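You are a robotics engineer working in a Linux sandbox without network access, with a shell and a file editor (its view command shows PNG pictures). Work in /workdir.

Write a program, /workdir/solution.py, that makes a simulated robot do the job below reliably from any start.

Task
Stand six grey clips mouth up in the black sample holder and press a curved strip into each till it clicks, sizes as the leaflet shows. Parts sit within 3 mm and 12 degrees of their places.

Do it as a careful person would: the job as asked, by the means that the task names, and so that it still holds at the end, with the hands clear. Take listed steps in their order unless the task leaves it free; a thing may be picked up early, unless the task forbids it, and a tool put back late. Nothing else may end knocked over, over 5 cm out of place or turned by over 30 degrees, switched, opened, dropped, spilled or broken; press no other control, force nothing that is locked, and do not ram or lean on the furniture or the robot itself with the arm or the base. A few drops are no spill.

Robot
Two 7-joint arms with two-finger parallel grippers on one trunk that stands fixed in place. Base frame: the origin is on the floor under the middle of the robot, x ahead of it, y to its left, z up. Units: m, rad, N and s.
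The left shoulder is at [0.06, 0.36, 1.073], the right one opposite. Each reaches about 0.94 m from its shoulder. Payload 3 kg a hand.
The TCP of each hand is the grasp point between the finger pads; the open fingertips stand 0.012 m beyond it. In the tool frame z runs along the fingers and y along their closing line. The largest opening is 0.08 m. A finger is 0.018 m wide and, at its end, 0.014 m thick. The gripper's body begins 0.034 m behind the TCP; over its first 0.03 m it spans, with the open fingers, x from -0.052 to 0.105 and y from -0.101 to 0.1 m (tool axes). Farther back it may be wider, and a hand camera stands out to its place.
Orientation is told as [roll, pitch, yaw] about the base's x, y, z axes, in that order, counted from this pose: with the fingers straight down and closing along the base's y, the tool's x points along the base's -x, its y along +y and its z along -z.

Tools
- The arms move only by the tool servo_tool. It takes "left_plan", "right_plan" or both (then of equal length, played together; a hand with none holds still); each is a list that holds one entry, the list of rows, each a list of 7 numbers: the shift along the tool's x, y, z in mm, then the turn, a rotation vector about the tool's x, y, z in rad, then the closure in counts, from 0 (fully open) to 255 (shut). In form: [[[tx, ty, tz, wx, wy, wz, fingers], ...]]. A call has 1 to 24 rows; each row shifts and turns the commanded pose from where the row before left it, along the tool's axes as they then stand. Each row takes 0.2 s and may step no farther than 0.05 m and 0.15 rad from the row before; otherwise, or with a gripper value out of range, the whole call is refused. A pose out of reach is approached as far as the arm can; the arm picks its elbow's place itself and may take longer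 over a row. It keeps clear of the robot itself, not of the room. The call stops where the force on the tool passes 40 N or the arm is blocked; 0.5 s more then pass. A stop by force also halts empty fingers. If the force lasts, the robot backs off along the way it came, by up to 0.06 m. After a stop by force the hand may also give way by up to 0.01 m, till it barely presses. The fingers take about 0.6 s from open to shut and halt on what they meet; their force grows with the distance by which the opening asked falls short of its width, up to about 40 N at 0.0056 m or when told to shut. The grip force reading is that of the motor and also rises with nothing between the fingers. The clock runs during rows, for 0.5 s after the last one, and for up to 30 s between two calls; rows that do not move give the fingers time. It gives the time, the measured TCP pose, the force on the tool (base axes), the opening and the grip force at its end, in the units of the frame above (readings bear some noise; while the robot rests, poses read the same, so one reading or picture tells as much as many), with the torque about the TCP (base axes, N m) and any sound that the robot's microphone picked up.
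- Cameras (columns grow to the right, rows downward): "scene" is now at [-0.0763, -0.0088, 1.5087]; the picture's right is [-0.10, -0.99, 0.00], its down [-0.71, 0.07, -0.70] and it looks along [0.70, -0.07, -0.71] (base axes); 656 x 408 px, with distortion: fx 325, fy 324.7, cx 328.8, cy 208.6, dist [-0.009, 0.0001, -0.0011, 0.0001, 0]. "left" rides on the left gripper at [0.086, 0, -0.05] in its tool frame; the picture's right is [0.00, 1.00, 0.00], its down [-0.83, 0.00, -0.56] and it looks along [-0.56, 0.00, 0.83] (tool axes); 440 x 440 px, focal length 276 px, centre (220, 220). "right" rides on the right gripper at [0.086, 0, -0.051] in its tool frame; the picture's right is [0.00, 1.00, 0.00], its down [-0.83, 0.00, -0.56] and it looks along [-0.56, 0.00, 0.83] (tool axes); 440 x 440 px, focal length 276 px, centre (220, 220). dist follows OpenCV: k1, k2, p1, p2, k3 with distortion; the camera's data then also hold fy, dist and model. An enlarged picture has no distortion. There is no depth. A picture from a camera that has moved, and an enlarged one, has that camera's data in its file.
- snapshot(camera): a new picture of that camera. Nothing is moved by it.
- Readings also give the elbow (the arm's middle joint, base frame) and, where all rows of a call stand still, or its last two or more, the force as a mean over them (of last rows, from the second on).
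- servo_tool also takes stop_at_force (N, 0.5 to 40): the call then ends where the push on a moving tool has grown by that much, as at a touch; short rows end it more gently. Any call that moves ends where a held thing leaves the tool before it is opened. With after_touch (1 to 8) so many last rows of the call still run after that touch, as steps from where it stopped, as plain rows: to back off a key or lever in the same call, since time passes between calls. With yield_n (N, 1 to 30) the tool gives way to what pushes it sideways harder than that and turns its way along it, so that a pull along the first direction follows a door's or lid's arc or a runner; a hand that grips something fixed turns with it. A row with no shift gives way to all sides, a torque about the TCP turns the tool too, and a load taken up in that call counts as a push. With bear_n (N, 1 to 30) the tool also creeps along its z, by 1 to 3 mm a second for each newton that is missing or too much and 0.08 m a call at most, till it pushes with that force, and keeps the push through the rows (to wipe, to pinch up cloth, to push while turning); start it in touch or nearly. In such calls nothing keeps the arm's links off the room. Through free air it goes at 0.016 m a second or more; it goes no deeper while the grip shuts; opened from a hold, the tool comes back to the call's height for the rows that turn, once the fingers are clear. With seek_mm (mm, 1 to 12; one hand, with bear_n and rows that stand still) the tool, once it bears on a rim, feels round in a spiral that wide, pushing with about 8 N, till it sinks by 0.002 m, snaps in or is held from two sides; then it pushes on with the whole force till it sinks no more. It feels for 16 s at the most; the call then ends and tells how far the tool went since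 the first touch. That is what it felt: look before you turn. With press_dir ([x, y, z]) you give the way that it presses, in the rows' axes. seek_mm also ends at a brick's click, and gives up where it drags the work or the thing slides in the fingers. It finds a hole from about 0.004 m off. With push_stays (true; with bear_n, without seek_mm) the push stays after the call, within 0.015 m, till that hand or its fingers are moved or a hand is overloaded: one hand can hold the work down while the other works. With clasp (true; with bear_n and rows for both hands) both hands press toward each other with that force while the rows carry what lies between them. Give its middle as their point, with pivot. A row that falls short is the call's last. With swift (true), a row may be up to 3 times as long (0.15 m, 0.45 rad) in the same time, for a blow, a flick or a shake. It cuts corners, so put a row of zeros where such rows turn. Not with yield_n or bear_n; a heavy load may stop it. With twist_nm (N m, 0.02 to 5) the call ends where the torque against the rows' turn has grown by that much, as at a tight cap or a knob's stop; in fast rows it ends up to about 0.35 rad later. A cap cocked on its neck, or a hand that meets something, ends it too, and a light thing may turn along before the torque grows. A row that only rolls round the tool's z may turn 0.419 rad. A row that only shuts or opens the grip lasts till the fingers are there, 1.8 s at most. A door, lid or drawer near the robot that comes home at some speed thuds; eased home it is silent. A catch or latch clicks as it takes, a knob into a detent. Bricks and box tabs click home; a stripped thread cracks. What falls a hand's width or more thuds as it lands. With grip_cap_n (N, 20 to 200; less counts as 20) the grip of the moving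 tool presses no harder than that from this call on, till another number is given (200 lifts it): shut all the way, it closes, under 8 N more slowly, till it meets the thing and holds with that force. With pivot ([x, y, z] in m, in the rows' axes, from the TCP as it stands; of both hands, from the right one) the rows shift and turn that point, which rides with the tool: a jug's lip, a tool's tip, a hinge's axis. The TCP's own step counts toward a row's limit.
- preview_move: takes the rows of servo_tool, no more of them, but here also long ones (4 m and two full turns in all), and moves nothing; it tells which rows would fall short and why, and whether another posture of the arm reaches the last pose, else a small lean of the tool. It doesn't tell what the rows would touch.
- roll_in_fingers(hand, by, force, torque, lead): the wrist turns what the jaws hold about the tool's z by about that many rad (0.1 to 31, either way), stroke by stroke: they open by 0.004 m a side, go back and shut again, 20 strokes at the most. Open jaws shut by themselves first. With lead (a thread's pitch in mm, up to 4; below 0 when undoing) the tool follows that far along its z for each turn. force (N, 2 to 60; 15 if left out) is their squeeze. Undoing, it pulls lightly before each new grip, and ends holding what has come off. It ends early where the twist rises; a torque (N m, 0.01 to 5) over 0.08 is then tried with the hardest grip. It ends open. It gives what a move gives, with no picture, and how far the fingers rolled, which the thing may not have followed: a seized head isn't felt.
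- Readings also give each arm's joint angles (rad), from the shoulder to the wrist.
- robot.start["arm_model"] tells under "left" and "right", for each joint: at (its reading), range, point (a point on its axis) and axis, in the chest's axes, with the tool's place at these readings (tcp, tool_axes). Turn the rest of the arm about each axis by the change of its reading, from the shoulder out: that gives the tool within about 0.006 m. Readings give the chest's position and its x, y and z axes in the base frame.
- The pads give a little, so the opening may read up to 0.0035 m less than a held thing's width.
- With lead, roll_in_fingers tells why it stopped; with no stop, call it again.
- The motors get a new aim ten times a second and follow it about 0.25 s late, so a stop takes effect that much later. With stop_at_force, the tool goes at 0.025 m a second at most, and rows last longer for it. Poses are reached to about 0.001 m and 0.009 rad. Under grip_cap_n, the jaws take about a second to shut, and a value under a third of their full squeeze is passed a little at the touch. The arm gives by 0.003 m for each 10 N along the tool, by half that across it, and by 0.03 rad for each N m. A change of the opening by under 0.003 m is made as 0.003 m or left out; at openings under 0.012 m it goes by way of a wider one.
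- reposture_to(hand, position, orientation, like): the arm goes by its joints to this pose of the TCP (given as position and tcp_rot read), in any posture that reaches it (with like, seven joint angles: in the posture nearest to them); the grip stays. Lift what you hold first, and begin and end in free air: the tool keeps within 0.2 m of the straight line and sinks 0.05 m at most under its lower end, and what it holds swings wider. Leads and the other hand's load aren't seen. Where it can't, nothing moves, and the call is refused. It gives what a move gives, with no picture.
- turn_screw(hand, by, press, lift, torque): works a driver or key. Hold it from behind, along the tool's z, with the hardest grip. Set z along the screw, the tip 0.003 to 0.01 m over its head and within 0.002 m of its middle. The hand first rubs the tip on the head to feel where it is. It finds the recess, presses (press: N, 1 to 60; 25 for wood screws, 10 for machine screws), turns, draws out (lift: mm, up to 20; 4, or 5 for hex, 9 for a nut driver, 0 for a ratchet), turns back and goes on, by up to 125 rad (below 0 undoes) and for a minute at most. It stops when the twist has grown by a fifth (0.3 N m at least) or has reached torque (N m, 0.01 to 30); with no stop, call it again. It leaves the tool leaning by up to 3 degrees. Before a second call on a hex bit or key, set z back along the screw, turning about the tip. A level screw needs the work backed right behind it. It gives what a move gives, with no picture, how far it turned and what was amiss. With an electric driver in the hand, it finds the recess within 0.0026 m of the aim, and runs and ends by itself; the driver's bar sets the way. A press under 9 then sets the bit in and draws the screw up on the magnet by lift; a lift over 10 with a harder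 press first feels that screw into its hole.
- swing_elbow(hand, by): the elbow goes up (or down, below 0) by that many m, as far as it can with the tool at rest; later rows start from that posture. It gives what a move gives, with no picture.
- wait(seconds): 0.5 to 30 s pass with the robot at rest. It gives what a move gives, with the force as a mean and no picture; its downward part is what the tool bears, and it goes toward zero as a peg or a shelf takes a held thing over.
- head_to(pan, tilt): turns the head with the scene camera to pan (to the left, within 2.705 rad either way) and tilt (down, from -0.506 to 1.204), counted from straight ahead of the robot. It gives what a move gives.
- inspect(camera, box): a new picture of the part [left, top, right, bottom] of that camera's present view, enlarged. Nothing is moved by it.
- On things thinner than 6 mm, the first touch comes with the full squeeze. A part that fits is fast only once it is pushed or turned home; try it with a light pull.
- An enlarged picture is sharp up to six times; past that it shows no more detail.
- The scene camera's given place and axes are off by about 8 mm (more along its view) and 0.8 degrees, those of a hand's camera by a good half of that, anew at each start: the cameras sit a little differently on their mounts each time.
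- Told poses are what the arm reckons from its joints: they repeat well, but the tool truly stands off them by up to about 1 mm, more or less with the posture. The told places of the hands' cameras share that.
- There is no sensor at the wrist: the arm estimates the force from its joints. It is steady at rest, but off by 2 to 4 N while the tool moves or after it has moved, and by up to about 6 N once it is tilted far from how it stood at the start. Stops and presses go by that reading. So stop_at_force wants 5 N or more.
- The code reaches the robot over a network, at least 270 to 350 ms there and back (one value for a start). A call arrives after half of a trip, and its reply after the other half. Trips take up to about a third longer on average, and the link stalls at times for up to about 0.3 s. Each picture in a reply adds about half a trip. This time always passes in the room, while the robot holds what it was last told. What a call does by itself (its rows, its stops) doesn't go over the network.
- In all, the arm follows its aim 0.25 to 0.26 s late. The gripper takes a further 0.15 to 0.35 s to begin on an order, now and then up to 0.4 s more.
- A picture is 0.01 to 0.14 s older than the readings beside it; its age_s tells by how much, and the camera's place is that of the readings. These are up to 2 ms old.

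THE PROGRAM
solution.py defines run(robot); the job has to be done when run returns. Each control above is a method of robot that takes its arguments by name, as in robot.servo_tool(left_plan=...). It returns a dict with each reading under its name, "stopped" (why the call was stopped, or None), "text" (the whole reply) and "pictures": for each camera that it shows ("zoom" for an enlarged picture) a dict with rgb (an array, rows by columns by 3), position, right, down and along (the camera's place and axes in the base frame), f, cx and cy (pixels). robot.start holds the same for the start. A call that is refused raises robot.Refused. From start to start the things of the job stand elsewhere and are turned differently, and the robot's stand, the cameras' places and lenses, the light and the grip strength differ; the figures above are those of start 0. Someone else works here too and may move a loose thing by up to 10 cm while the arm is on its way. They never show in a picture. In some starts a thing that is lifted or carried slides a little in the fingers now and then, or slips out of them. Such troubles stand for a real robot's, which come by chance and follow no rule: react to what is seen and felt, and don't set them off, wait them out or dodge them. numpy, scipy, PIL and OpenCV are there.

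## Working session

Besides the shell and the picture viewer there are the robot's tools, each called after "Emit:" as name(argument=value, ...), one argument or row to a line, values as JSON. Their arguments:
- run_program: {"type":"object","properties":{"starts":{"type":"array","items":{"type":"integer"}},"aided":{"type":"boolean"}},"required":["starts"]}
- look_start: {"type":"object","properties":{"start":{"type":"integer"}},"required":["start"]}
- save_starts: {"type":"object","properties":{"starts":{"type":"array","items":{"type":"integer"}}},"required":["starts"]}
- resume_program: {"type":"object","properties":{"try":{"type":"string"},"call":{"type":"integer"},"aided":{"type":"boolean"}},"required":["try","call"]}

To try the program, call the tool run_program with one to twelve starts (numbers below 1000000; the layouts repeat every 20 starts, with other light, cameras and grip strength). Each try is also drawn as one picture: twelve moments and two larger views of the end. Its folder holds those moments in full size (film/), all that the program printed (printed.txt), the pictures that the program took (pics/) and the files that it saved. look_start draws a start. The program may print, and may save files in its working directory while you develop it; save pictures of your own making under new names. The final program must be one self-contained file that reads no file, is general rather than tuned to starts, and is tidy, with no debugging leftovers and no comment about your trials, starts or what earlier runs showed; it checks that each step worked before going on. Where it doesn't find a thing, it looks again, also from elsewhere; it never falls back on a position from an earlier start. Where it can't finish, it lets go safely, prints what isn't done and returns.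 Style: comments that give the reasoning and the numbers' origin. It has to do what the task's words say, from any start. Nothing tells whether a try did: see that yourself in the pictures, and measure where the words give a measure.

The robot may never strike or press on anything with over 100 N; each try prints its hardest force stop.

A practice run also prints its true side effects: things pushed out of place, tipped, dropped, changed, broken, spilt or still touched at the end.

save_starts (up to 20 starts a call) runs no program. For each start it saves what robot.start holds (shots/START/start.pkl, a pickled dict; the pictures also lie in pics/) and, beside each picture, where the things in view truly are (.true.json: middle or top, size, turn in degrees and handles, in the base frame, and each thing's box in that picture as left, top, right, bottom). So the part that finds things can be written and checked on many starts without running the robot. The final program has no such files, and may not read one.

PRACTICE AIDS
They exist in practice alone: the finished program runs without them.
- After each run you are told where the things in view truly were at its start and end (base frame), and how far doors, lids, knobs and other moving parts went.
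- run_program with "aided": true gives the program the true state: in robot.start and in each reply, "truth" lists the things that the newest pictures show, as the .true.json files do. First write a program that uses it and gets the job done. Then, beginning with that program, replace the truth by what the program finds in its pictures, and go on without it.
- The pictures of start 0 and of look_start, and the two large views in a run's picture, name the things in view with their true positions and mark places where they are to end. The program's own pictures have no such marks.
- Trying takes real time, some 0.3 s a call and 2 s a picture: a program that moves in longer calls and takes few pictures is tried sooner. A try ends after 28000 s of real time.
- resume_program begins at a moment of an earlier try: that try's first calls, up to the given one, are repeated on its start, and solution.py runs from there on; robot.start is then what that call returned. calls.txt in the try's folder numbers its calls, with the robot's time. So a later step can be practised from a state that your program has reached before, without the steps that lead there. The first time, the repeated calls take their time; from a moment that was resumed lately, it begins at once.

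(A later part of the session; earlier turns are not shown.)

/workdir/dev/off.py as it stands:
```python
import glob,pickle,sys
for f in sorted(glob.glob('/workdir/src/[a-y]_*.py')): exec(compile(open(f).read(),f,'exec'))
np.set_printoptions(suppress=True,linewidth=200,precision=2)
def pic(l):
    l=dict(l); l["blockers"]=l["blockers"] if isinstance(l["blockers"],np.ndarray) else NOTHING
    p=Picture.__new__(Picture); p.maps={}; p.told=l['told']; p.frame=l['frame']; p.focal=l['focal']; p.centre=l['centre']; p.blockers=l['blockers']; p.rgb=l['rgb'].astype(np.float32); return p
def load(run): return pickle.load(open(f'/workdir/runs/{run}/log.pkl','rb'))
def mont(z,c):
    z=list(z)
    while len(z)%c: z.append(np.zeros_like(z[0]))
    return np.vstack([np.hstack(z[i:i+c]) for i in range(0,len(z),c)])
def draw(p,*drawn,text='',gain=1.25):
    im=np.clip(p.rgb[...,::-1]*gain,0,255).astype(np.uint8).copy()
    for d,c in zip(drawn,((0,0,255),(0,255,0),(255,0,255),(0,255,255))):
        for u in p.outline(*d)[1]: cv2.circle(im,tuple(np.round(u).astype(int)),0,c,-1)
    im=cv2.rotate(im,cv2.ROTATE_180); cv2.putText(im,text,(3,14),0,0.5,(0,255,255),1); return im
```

```bash
cd /workdir; cut -c1-190 runs/018_start0/out.txt | head -150
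```

```text
  13.4 find_bench -> [ 709.91 -200.62  747.19] yaw 0.25 lim [-157.89 -370.32  136.48  190.  ] mount [-1.61 -4.14  4.3  -0.2  -0.06 -0.06] (1.1s)
  18.6 post_watcher -> [585.3  135.5  965.6  -69.67 -32.2   -0.  ] q=0.88 [-1.67 -2.64 -0.08 -0.18  0.81  0.65] (0.3s)
  28.2 read_rack -> [('l', -110), ('s', -146), ('m', -182), ('l', -218), ('s', -254), ('m', -290)] (1.8s)
  35.6 grey_patches -> 8 (0.2s)
  47.0 examine -> [ 725.67 -234.24  744.19] => clip at [ 724.02 -234.85  754.14] up=[-0.  0.  1.] yaw=146 q=0.82/267 rival 33 n=2 (2.8s)
  57.6 examine -> [614.4  -59.48 744.19] => clip at [616.04 -60.62 746.14] up=[0. 0. 1.] yaw=-36 q=0.79/234 rival 168 n=2 (2.9s)
  68.4 examine -> [575.92 -63.06 744.19] => clip at [578.33 -64.64 746.14] up=[-0. -0.  1.] yaw=138 q=0.88/344 rival 101 n=2 (3.0s)
  79.3 examine -> [597.46 -28.54 744.19] => clip at [599.32 -29.51 746.14] up=[0. 0. 1.] yaw=-23 q=0.84/298 rival 230 n=2 (3.2s)
  90.2 examine -> [ 779.89 -182.26  744.19] => clip at [ 779.24 -182.73  746.14] up=[-0. -0.  1.] yaw=174 q=0.84/290 rival 72 n=2 (4.5s)
 102.6 examine -> [ 770.63 -330.38  744.19] => clip at [ 770.48 -329.98  746.14] up=[-0. -0.  1.] yaw=153 q=0.83/302 rival 81 n=2 (3.3s)
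 102.6 next_move -> clip at [ 724.02 -234.85  754.14] up=[-0.  0.  1.] yaw=146: w=14.4 pick [ 724.02 -234.85  767.44  236.11   -0.      0.  ] to GOAL (0.0s)
 116.3 align -> [ 0.29 -0.41  0.34] (0.0s)
 118.0 lower -> 15.6/15.7 F=[0.9 0.7 0.4] (0.0s)
 120.9 pick -> q=0.87 [ 722.77 -233.43  754.14] w=13.6 dev [0.56 0.   0.04 0.   0.13 0.  ] (0.1s)
 130.7 STOP right [ 709.1 -110.1  779.7] [-0.7  0.3  1.8] stopped in row 12 (right hand): the held thing lef
 130.7 SETBACK the right arm was stopped: stopped in row 12 (right hand): the held thing left the tool; the commanded pose is now the measured one q 0.87
 137.1 grey_patches -> 3 (0.1s)
 148.9 examine -> [ 712.71 -108.38  744.19] => None q=0.35/-71 rival -120 n=2 (2.9s)
 155.5 grey_patches -> 14 (0.2s)
 174.9 examine -> [ 683.77 -116.5   744.19] => None q=0.00/0 rival 0 n=3 (6.6s)
 208.1 examine -> [ 716.45 -108.45  744.19] => None q=0.49/-39 rival -68 n=4 (16.1s)
 226.6 examine -> [ 684.04 -167.15  744.19] => None q=0.24/-151 rival -227 n=2 (4.2s)
 238.7 examine -> [ 683.77 -145.73  744.19] => None q=0.31/-205 rival -223 n=2 (3.3s)
 249.9 examine -> [ 683.82 -197.27  744.19] => None q=0.00/0 rival 0 n=2 (3.6s)
 261.2 examine -> [ 684.33 -283.99  744.19] => None q=0.00/0 rival -82 n=2 (4.1s)
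 273.1 examine -> [ 684.05 -176.34  744.19] => None q=0.00/0 rival -152 n=2 (4.4s)
 285.1 examine -> [ 683.91 -217.33  744.19] => None q=0.38/-30 rival -198 n=2 (4.0s)
 296.8 examine -> [ 684.08 -157.96  744.19] => None q=0.34/-146 rival -200 n=2 (3.0s)
 307.7 examine -> [ 683.98 -129.34  744.19] => None q=0.00/0 rival -247 n=2 (2.7s)
 315.3 grey_patches -> 18 (0.2s)
 326.9 examine -> [ 683.23 -168.31  744.19] => None q=0.33/-86 rival -177 n=2 (3.2s)
 337.8 examine -> [ 683.48 -237.41  744.19] => None q=0.32/-201 rival -238 n=2 (3.3s)
 348.7 examine -> [ 730.15 -156.52  744.19] => None q=0.40/-76 rival -129 n=2 (6.4s)
 362.9 examine -> [ 683.24 -127.1   744.19] => None q=0.00/0 rival -44 n=2 (3.3s)
 373.9 examine -> [ 716.18 -102.5   744.19] => None q=0.33/-61 rival -74 n=2 (2.8s)
 384.4 examine -> [ 683.71 -297.59  744.19] => None q=0.00/0 rival 0 n=2 (4.0s)
 396.2 examine -> [ 683.31 -193.07  744.19] => None q=0.00/0 rival 0 n=2 (3.1s)
 407.1 examine -> [ 683.49 -146.72  744.19] => None q=0.25/-217 rival -224 n=2 (3.6s)
 418.3 examine -> [ 683.11 -117.41  744.19] => None q=0.00/0 rival -1 n=2 (3.4s)
 429.6 examine -> [ 683.57 -178.19  744.19] => None q=0.00/0 rival 0 n=2 (3.1s)
 440.4 examine -> [ 713.38 -226.75  744.19] => None q=0.00/0 rival -27 n=2 (2.6s)
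 450.7 examine -> [ 683.36 -216.26  744.19] => None q=0.31/-130 rival -139 n=2 (3.2s)
 450.7 next_move -> clip at [ 779.24 -182.73  746.14] up=[-0. -0.  1.] yaw=174: w=4.4 pick [ 777.25 -182.54  752.89   -5.51   -0.      0.  ] to [ 764.94 -180.7   752.89    0.25    0.      0.
 464.8 align -> [ 0.7  -0.22  0.01] (0.0s)
 466.7 lower -> 16.5/16.2 F=[ 0.8 -0.5  1.3] (0.0s)
 469.7 pick -> q=0.82 [ 777.47 -183.4   746.14] w=3.8 dev [ 0.85  0.   -0.1   0.   -0.    0.  ] (0.1s)
 474.7 STOP right [ 763.8 -182.   752.9] [ 0.4  0.3 -0.5] stopped in row 9 (right hand): the force on the to
 474.7 lower -> 11.2/20.0 F=[ 0.4  0.3 -0.5] foot z -8.1 (0.0s)
 481.8 grey_patches -> 3 (0.2s)
 493.6 examine -> [ 712.99 -108.13  744.19] => None q=0.31/-94 rival -116 n=2 (3.2s)
 513.4 examine -> [ 683.68 -110.65  744.19] => None q=0.27/-116 rival -196 n=3 (8.1s)
 522.4 grey_patches -> 15 (0.2s)
 533.7 examine -> [ 683.39 -126.7   744.19] => None q=0.00/0 rival -41 n=2 (3.3s)
 544.8 examine -> [ 716.53 -108.38  744.19] => None q=0.38/-73 rival -76 n=2 (3.4s)
 556.2 examine -> [ 683.35 -144.84  744.19] => None q=0.28/-235 rival -241 n=2 (3.3s)
 567.4 examine -> [ 683.42 -164.05  744.19] => None q=0.33/-110 rival -185 n=2 (2.9s)
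 586.4 examine -> [ 683.42 -116.39  744.19] => None q=0.00/0 rival -186 n=3 (6.4s)
 598.2 examine -> [683.32 -97.32 744.19] => None q=0.32/-162 rival -168 n=2 (3.1s)
 610.2 examine -> [ 683.63 -203.07  744.19] => None q=0.00/0 rival 0 n=2 (2.8s)
 621.1 examine -> [ 683.88 -255.6   744.19] => None q=0.00/0 rival 0 n=2 (2.8s)
 631.6 examine -> [ 684.01 -279.78  744.19] => None q=0.00/0 rival -142 n=2 (3.1s)
 642.5 examine -> [ 683.71 -223.9   744.19] => None q=0.32/-126 rival -180 n=2 (2.9s)
 653.3 examine -> [ 683.24 -213.17  744.19] => None q=0.00/0 rival -201 n=2 (3.2s)
 664.4 examine -> [ 683.54 -135.71  744.19] => None q=0.28/-220 rival -221 n=2 (3.1s)
 675.0 examine -> [ 684.28 -309.99  744.19] => None q=0.35/-159 rival -164 n=2 (4.3s)
 683.3 grey_patches -> 20 (0.2s)
 694.9 examine -> [ 683.58 -235.96  744.19] => None q=0.32/-152 rival -157 n=2 (3.0s)
 705.8 examine -> [ 683.44 -134.68  744.19] => None q=0.33/-212 rival -215 n=2 (3.1s)
 716.9 examine -> [ 683.53 -220.48  744.19] => None q=0.32/-116 rival -137 n=2 (3.0s)
 727.8 examine -> [ 716.3  -102.64  744.19] => None q=0.42/-55 rival -70 n=2 (2.6s)
 746.6 examine -> [ 683.42 -117.09  744.19] => None q=0.00/0 rival -201 n=3 (6.7s)
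 758.7 examine -> [ 729.84 -264.21  744.19] => None q=0.33/-86 rival -108 n=2 (2.8s)
 769.4 examine -> [ 683.7  -288.67  744.19] => None q=0.00/0 rival -162 n=2 (3.0s)
 780.2 examine -> [ 730.89 -206.18  744.19] => None q=0.37/-76 rival -141 n=2 (2.8s)
 792.2 examine -> [ 683.89 -307.14  744.19] => None q=0.26/-139 rival -145 n=2 (3.2s)
 803.1 examine -> [ 683.65 -162.23  744.19] => None q=0.33/-116 rival -229 n=2 (3.2s)
 814.3 examine -> [ 683.47 -203.16  744.19] => None q=0.00/0 rival 0 n=2 (2.8s)
 814.3 next_move -> clip at [ 766.94 -180.69  746.14] up=[0. 0. 1.] yaw=-180: w=14.4 pick [ 766.94 -180.69  759.44  -89.75    0.      0.  ] to GOAL (0.0s)
 830.0 align -> [ 0.2   0.13 -0.16] (0.0s)
 831.9 lower -> 16.1/16.2 F=[0.8 1.4 0. ] (0.0s)
 835.0 pick -> q=0.85 [ 765.81 -181.01  746.14] w=13.3 dev [-0.13  0.   -0.36  0.   -0.12  0.  ] (0.1s)
 841.3 SETBACK the right arm does not get to its place q 0.85
 848.6 STOP right [ 667.5 -105.9  760. ] [0.2 1.3 0.5] stopped in row 8 (right hand): the force on the to
 848.6 lower -> 10.9/20.0 F=[0.2 1.3 0.5] foot z -7.8 (0.0s)
 858.3 grey_patches -> 5 (0.2s)
 892.8 examine -> [ 713.19 -103.5   744.19] => clip at [ 710.73 -109.01  754.39] up=[-1. -0. -0.] yaw=174 q=0.86/275 rival 233 n=4 (12.4s)
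 908.1 examine -> [ 669.11 -103.2   744.19] => clip at [ 669.5  -105.61  746.14] up=[0. 0. 1.] yaw=-89 q=0.85/299 rival 235 n=2 (4.5s)
 908.1 next_move -> clip at [ 710.73 -109.01  754.39] up=[-1. -0. -0.] yaw=174: w=4.4 pick [ 710.74 -115.84  768.65  -89.9    44.     -0.  ] to [ 579.77 -224.37  752.96  -29.75  -46.     -0.
 926.2 align -> [-0.63 -0.24  0.55] (0.0s)
 928.0 lower -> 15.9/15.4 F=[ 0.4  0.7 -0.5] (0.0s)
 929.3 SETBACK the clip has slipped q 0.68
 929.3 ABORT setbacks
 929.3 END
```

```bash
cd /workdir && awk 'NR>=66 && NR<=92' runs/018_start0/calls.txt | cut -c1-260; grep -l "left the tool" runs/*/out.txt runs/*/printed.txt runs/*/calls.txt 2>/dev/null; python3 dev/show.py 'runs/018_start0' 4 t100:175 t830:930
```

```text
66 86.3 s servo_tool
67 86.7 s inspect
68 87.3 s preview_move
69 90.2 s servo_tool
70 90.6 s inspect
71 95.7 s preview_move
72 98.5 s servo_tool
73 99.0 s inspect
74 99.5 s preview_move
75 102.6 s servo_tool
76 103.1 s inspect
77 106.9 s preview_move
78 107.4 s preview_move
79 112.9 s servo_tool
80 114.4 s servo_tool
81 114.8 s inspect
82 116.3 s servo_tool
83 118.0 s servo_tool
84 119.4 s servo_tool
85 120.9 s servo_tool
86 121.3 s preview_move
87 127.0 s servo_tool
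88 130.7 s servo_tool
89 132.2 s servo_tool
90 133.8 s servo_tool
91 134.2 s preview_move
92 137.1 s servo_tool
runs/018_start0/out.txt
runs/010_start0/printed.txt
38
```

View /workdir/runs/018_start0/film.png

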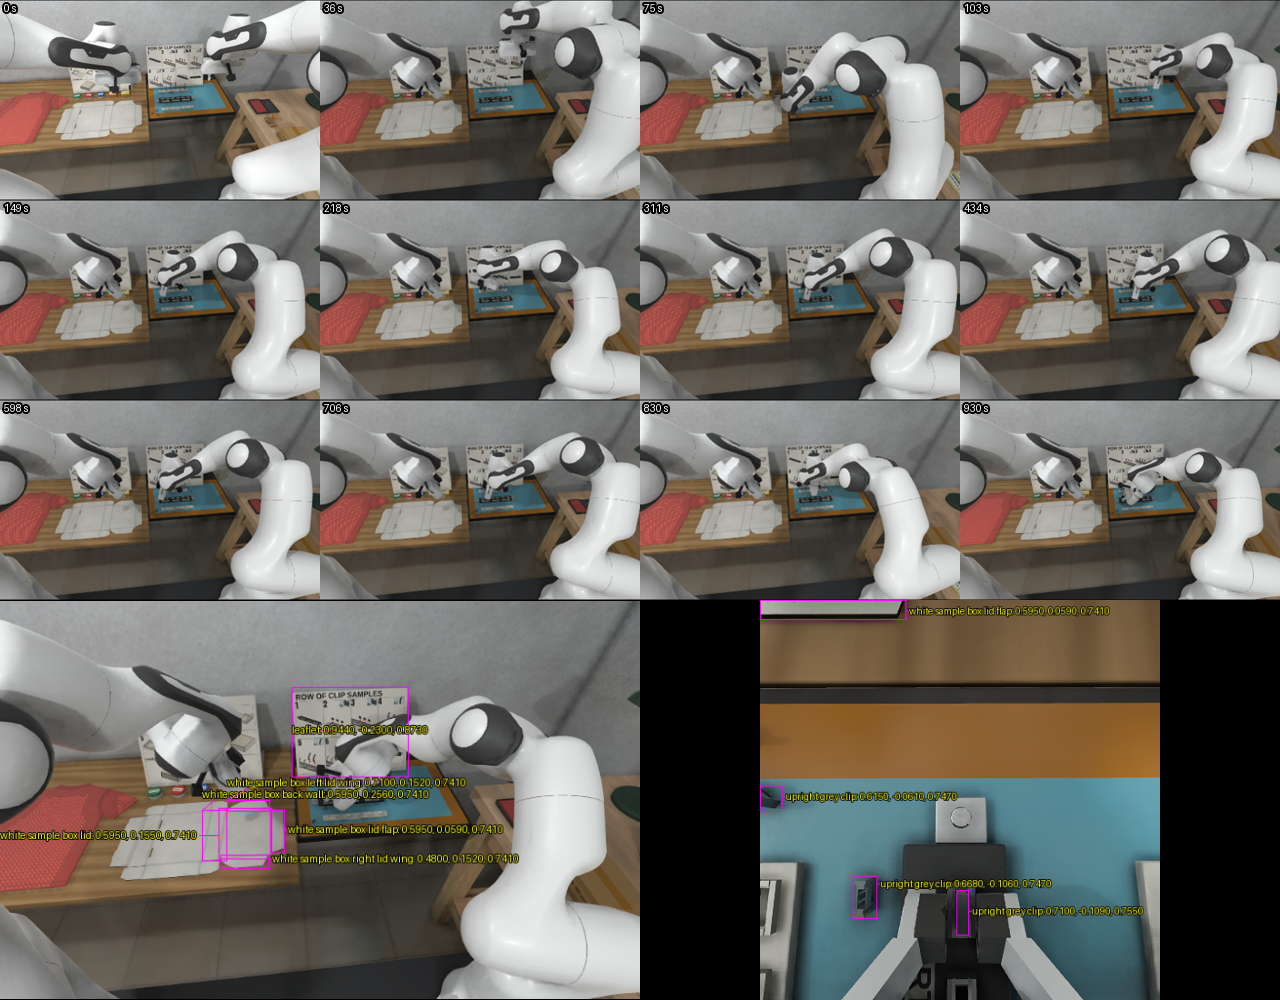

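```bash
cd /workdir && grep -n -i -B3 -A2 "left the tool" runs/010_start0/printed.txt | cut -c1-250 | head -20;  python3 dev/show.py 'runs/018_start0' 4 pick t140:150 t860:895; python3 - <<'E'
exec(open('dev/off.py').read())
L=[l for l in load('018_start0') if 'rgb' in l]
print([ (i,round(l['t'])) for i,l in enumerate(L) if l['name']=='survey'])
E
```

```text
1-shut 9.5 [615.6 -59.8 759.8] [54.9  0.   0.1] 14.0 20.2 [0.9 1.2 0.4] None {}
2-lift 11.5 [615.  -60.5 799.6] [54.9  0.   0.1] 14.0 20.0 [ 0.2  0.4 -0.9] None {}
3:STOPPED stopped in row 7 (right hand): the held thing left the tool; the commanded pose is now the measured one
4-over 16.0 [ 710.1 -108.8  776. ] [ 1.1 -0.1  0.2] 0.0 16.1 [ 2.4  0.5 -1. ] None {}
5-down 18.8 [ 710.1 -109.4  765.9] [ 1.1 -0.1  0.2] 0.0 15.5 [0.6 1.1 1.9] None {}
10
[(18, 36), (19, 36), (20, 36), (21, 36), (22, 36), (23, 36), (24, 36), (25, 36), (39, 137), (40, 137), (41, 137), (42, 137), (43, 137), (44, 137), (45, 137), (46, 137), (49, 156), (50, 156), (51, 156), (52, 156), (53, 156), (54, 156), (55, 156), (56, 156), (80, 315), (81, 315), (82, 315), (83, 315), (84, 315), (85, 315), (86, 315), (87, 315), (113, 482), (114, 482), (115, 482), (116, 482), (117, 482), (118, 482), (119, 482), (120, 482), (126, 522), (127, 522), (128, 522), (129, 522), (130, 522), (131, 522), (132, 522), (133, 522), (161, 683), (162, 683), (163, 683), (164, 683), (165, 683), (166, 683), (167, 683), (168, 683), (193, 858), (194, 858), (195, 858), (196, 858), (197, 858), (198, 858), (199, 858), (200, 858)]
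```

View /workdir/pics/m.png

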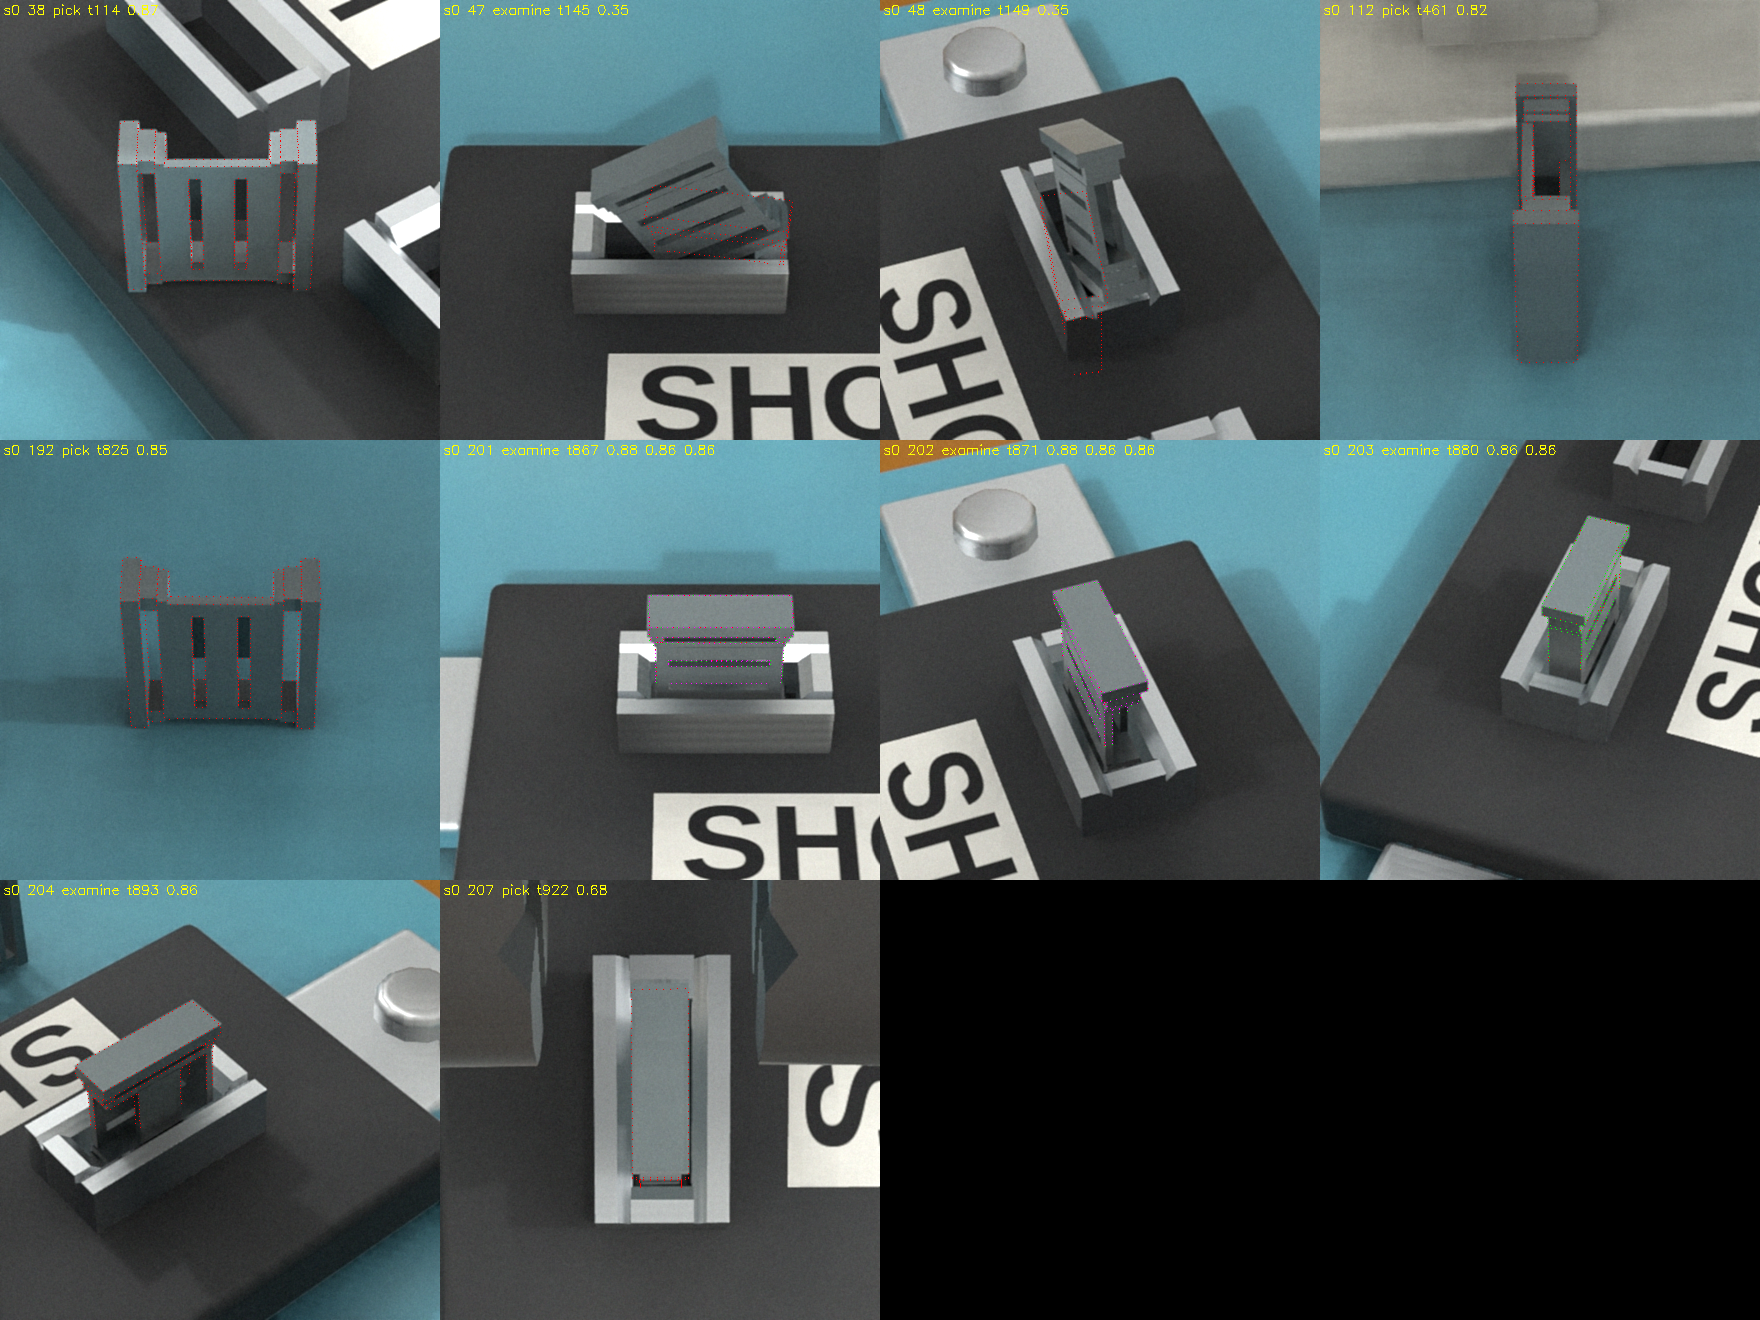

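```bash
cd /workdir && ls runs; for r in runs/010_start0 runs/011_start* runs/012_start* runs/013_start*; do echo == $r; cut -c1-130 $r/printed.txt | head -14; done
```

```text
002_start1
003_start0
004_start0
005_start0
006_start0
007_start0
008_start0
009_start0
009_start11
010_start0
011_start0
012_start0
013_start0
014_start12
014_start13
014_start15
014_start18
014_start19
014_start2
014_start3
014_start4
014_start5
014_start8
015_start0
016_start20
016_start21
017_start0
018_start0
== runs/010_start0
shut 9.5 [615.6 -59.8 759.8] [54.9  0.   0.1] 14.0 20.2 [0.9 1.2 0.4] None {}
lift 11.5 [615.  -60.5 799.6] [54.9  0.   0.1] 14.0 20.0 [ 0.2  0.4 -0.9] None {}
STOPPED stopped in row 7 (right hand): the held thing left the tool; the commanded pose is now the measured one
over 16.0 [ 710.1 -108.8  776. ] [ 1.1 -0.1  0.2] 0.0 16.1 [ 2.4  0.5 -1. ] None {}
down 18.8 [ 710.1 -109.4  765.9] [ 1.1 -0.1  0.2] 0.0 15.5 [0.6 1.1 1.9] None {}
time: 18.8
left_position: [0.5009, 0.1148, 1.047]
left_tcp_rot: [0.0, 0.0, 0.0]
left_ft_force: [-0.2, -1.8, 0.0]
left_wrist_torque: [0.24, -0.02, -0.03]
left_width: 0.0801
left_finger_force: 0.0
left_joint angles: [0.414, -0.101, 0.093, 2.251, 0.01, 0.99, 0.499]
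left_elbow: [0.1029, 0.333, 1.3961]
== runs/011_start0
STOPPED stopped in row 6 (right hand): the force on the tool changed by as much as was asked; the commanded pose now lies on the r
STOPPED stopped in row 5 (right hand): the force on the tool changed by as much as was asked; the commanded pose now lies on the r
STOPPED stopped in row 7 (right hand): the force on the tool passed its limit at 40 N (the readings are from after the stop) (hand
== runs/012_start0
== runs/013_start0
```

```bash
cd /workdir && cat dev/e8.py | head -60; ls runs/011_start0 runs/013_start0; cut -c1-150 runs/011_start0/out.txt | head -30; cut -c1-150 runs/013_start0/out.txt | head -20; grep -n "lift\|over" runs/010_start0/solution.py | tail -5
```

```text
def run(robot):
    try: go(robot)
    finally: save()
def go(robot):
    A=Arm(robot,'right'); L=Arm(robot,'left')
    A.mount=np.r_[-0.63,-3.66,3.76,np.degrees([-.0049,.0011,-.0002])]
    L.move([400,400,1050])
    def st(t): say(t,A.reply['time'],A.tool[:3,3],tool_angles(A.tool,0),round(A.opening,1),A.force,(A.reply['stopped'] or '')[:70],extra(A.reply))
    A.move([680,-200,880],[0,0,0])
    C=np.array([615.3,-60.5,740]); S=pose([710.2,-108.9,748])
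    A.set_opening(24)
    A.move(C+[0,0,60],[55,0,0]); A.move(C+[0,0,19.5],step=10)
    A.set_opening(0,grip_cap_n=40); st('shut')
    held=pose([0,0,19.5],turn(y=180)@turn(z=-90))
    A.move(C+[0,0,50],step=20)
    A.move(S[:3,3]+[0,0,42],[0,0,0],step=20); A.move(S[:3,3]+[0,0,28],step=10)
    for k in range(3):
        p=A.close_up(S[:3,3]+[0,0,11],15)
        c=search(CLIP,[A.tool@held],p,3)[0][1]; c=fit(CLIP,A.tool@held,[p],[1,1,1,3,1,1],guess=c)
        b=[(c,CLIP.solid)]
        s=search(SOCKET,[S],p,3,b)[0][1]; s=fit(SOCKET,S,[p],[2,2,1,.3,.3,.3],blockers=b,guess=s)
        keep('over',p,(CLIP,c),(SOCKET,s,b))
        say('clip',difference(A.tool@held,c),support(CLIP,c,[p]),'socket',difference(S,s),support(SOCKET,s,[p],b))
        e=(s[:3,3]-c[:3,3])*[1,1,0]; say('err',e)
        if np.linalg.norm(e)<.6: break
        A.shift(e)
    A.shift([0,0,-12],step=2,stop_at_force=6); st('down')
    A.set_opening(22); A.move(S[:3,3]+[0,0,40],step=10)
    seat=S@pose(rotation=turn(z=-90))
    p=A.close_up(S[:3,3]+[0,0,8],12); b=[(S,SOCKET.solid)]
    c=fit(CLIP,seat,[p],[1,1,1,3,2,3],blockers=b,guess=search(CLIP,[seat],p,3,b)[0][1]); keep('in',p,(CLIP,c,b)); say('seated',difference(seat,c),support(CLIP,c,[p],b))
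    T=np.array([808,-145,774.]); strip=STRIPS[0]
    A.move([710,-145,820]); A.move(T+[0,0,40],[0,3,0]);  A.move(T,step=10)
    A.set_opening(0,grip_cap_n=40); st('shut')
    held=inverse(A.tool)@pose([805,A.tool[1,3],746],turn(y=3))
    A.move(T+[0,0,30],step=10)
    A.move(S[:3,3]+[0,0,60],[0,0,0],step=20)
    foot=apply(A.tool@held,[0,0,0]); base=A.position+(S[:3,3]+[0,0,16]-foot)
    for dx,dy in ((0,0),(1,0),(2,0),(-1,0),(0,1),(0,-1),(1,1),(1,-1),(0,2),(0,0)):
        A.move(base+[dx,dy,0],step=10)
        p=A.close_up(S[:3,3]+[0,0,16],15)
        t=fit(strip,A.tool@held,[p],[1,1,1,1,3,1],guess=search(strip,[A.tool@held],p,3)[0][1])
        c=fit(CLIP,seat,[p],[1,1,1,3,2,3],blockers=b,guess=search(CLIP,[seat],p,3,b)[0][1])
        keep(f'{dx},{dy}',p,(strip,t),(CLIP,c,b))
        mouth=apply(c,[0,0,13])
        say((dx,dy),'strip',difference(A.tool@held,t),round(support(strip,t,[p]),2),'clip',difference(seat,c),round(support(CLIP,c,[p],b),2),'foot-mouth',t[:3,3]-mouth)
        z0=A.tool[2,3]
        A.shift([0,0,-16],step=2,stop_at_force=6); st('down'); say('   went',z0-A.tool[2,3])
        keep('down',A.close_up(S[:3,3]+[0,0,16],15))
        A.shift([0,0,z0-A.position[2]],step=5)
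    A.shift([0,0,-16],step=2,stop_at_force=6); st('down')
    for k in range(8):
        A.shift([0,0,-1.5],step=1); st('press')
        if A.force[2]>30: break
    keep('pressed',A.close_up(S[:3,3]+[0,0,16],15))
    A.set_opening(20); st('open'); A.shift([0,0,20]); keep('end',A.close_up(S[:3,3]+[0,0,16],20))
runs/011_start0:
calls.txt
film
film.png
log.pkl
out.txt
pics
printed.txt
solution.py

runs/013_start0:
calls.txt
film
film.png
log.pkl
out.txt
pics
printed.txt
solution.py
shut 32.9 [614.6 -60.3 759.6] [55.1  0.2  0.1] 13.6 40.3 [-0.2  0.2  0.9] None []
lift 34.2 [614.5 -60.7 789.9] [55.1  0.2  0.1] 13.6 39.9 [ 0.8  1.7 -2.3] None []
carry 37.2 [ 709.9 -108.4  790.3] [ 0.1  0.  -0.3] 13.6 40.3 [-0.7  0.5 -1.6] None []
over 38.4 [ 709.3 -108.6  776.6] [ 0.2  0.  -0.3] 13.6 39.7 [0.4 1.8 0.9] None []
down 41.0 [ 710.  -109.3  772.7] [ 0.2  0.  -0.3] 13.6 39.9 [ 0.  -1.1 -1.6] stopped in row 6 (right hand): the force on the tool changed by as much a
open 43.1 [ 710.  -108.8  772.6] [ 0.2  0.  -0.3] 21.7 0.1 [ 1.2 -0.4 -1.3] None []
shut 51.0 [599.1 -28.3 760. ] [66.7  0.   0.1] 13.6 40.2 [ 0.4  1.3 -1.5] None []
lift 52.3 [600.  -28.3 790.9] [66.7  0.   0.1] 13.6 40.1 [ 0.8  0.6 -1.3] None []
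carry 55.5 [ 709.7 -143.6  789.9] [ 0.1 -0.1  0.3] 13.6 40.0 [0.8 1.1 0.2] None []
over 56.8 [ 709.8 -144.1  775.9] [-0.4 -0.1  0.3] 13.299999999999999 39.5 [0.8 0.3 0.6] None []
down 59.5 [ 710.3 -144.1  773.7] [-0.3  0.   0.3] 13.6 39.7 [0.  2.  0.2] stopped in row 5 (right hand): the force on the tool changed by as much as w
open 61.6 [ 709.5 -144.1  773.7] [-0.4  0.   0.3] 22.4 0.0 [0.7 1.4 1.1] None []
shut 71.3 [ 807.5 -145.8  773.5] [ 0.2  3.2 -0.2] 6.6 39.9 [-0.3  0.5  0.1] None []
lift 72.8 [ 808.  -144.9  803.3] [ 0.2  3.3 -0.1] 6.6 39.6 [ 1.2  0.6 -0.4] None []
over 76.2 [ 711.6 -108.7  793.6] [ 0.1  0.2 -0.2] 6.6 40.2 [ 0.8 -0.1 -0.2] None []
shut 13.5 [615.4 -60.1 759.9] [54.89  0.23  0.11] 13.6 [ 0.5  0.6 -0.9]  []
clip [-1.02 -0.65 -0.14  0.88 -0.01 -0.18] 0.89816809732038 socket [-0.66 -0.14  0.26  0.02  0.91  0.04] 0.863599931310332
err [-0.95 -1.3  -0.  ]
clip [-1.24 -0.41 -0.22  0.77  0.03 -0.21] 0.8967488006767514 socket [-0.67 -0.04  0.36  0.08  1.27  0.03] 0.9465882216120814
err [ 0.09 -0.42 -0.  ]
down 23.2 [ 710.2 -109.8  767.7] [0.17 0.17 0.11] 13.6 [-0.1  0.9  1.4] stopped in row 6 (right hand): the force on the tool changed by as muc []
seated [-0.09 -0.73  0.15 -0.07  0.07  0.11] 0.8630112768437
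shut 33.0 [ 807.9 -145.6  773.7] [-0.12  3.04  0.11] 6.6 [ 0.2 -1.3 -0.2]  []
strip [-0.13  0.4   0.04 -0.6  -0.01 -0.85] clip [-0.2  -0.76  0.23 -0.36  0.17  0.13]
err [-0.83  0.12 -2.4 ] [ 711.38 -109.27  791.31]
enter 42.2 [ 711.5 -109.3  786.7] [-0.11  0.29 -0.  ] 6.6 [ 1.9  0.7 -0.4]  []
err [-0.28  0.22  2.5 ]
side 43.3 [ 710.7 -109.1  786.9] [-0.11  0.17 -0.  ] 6.6 [ 2.4  1.5 -0.2]  []
err [0.47 0.02 2.3 ]
down 47.4 [ 711.4 -109.2  778.6] [-0.11  0.29 -0.  ] 6.6 [2.1 2.4 0.5] stopped in row 13 (right hand): the force on the tool changed by as mu []
err [-0.18  0.12 10.6 ]
press 48.5 [ 710.8 -109.1  778.6] [-0.11  0.11 -0.  ] 6.6 [3.5 2.5 1.4]  []
err [ 0.34  0.02 10.6 ] {'stopped': None, 'time': 48.5, 'chest position': [-0.0001, -0.0, 1.073], 'chest axes': [[1.0, 0.0, 0.0], [0.0, 1.0, 0.0], [0.
press 49.6 [ 711.  -109.1  778.5] [-0.11  0.17 -0.  ] 6.6 [1.9 1.7 4.5]  []
err [ 0.17  0.02 10.7 ] {'stopped': None, 'time': 49.6, 'chest position': [-0.0002, -0.0, 1.073], 'chest axes': [[1.0, 0.0, 0.0001], [0.0, 1.0, 0.0], 
57:    A.move(C+[0,0,60],step=20); say('lift'); A.zoom('held',A.p-[0,0,8],45)
59:    A.move(S+[0,0,50],[0,0,0]); A.move(S+[0,0,28],step=10); say('over'); A.zoom('over',A.p-[0,0,14],45)
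68:    A.move(T+[0,0,10],step=2); say('lift'); A.move(T+[0,0,60],step=20); say('lift'); A.zoom('Theld',A.p-[0,0,12],50)
77:    A.move(S+[0,0,70]); A.move(S+[0,0,45],step=10); A.zoom('Tover',S+[0,0,16],37)
```

```bash
cd /workdir && python3 dev/show.py 'runs/018_start0' 4 -n 40:42 44:46 50:52 54:56 81:83 85:87
```

```text
12
```

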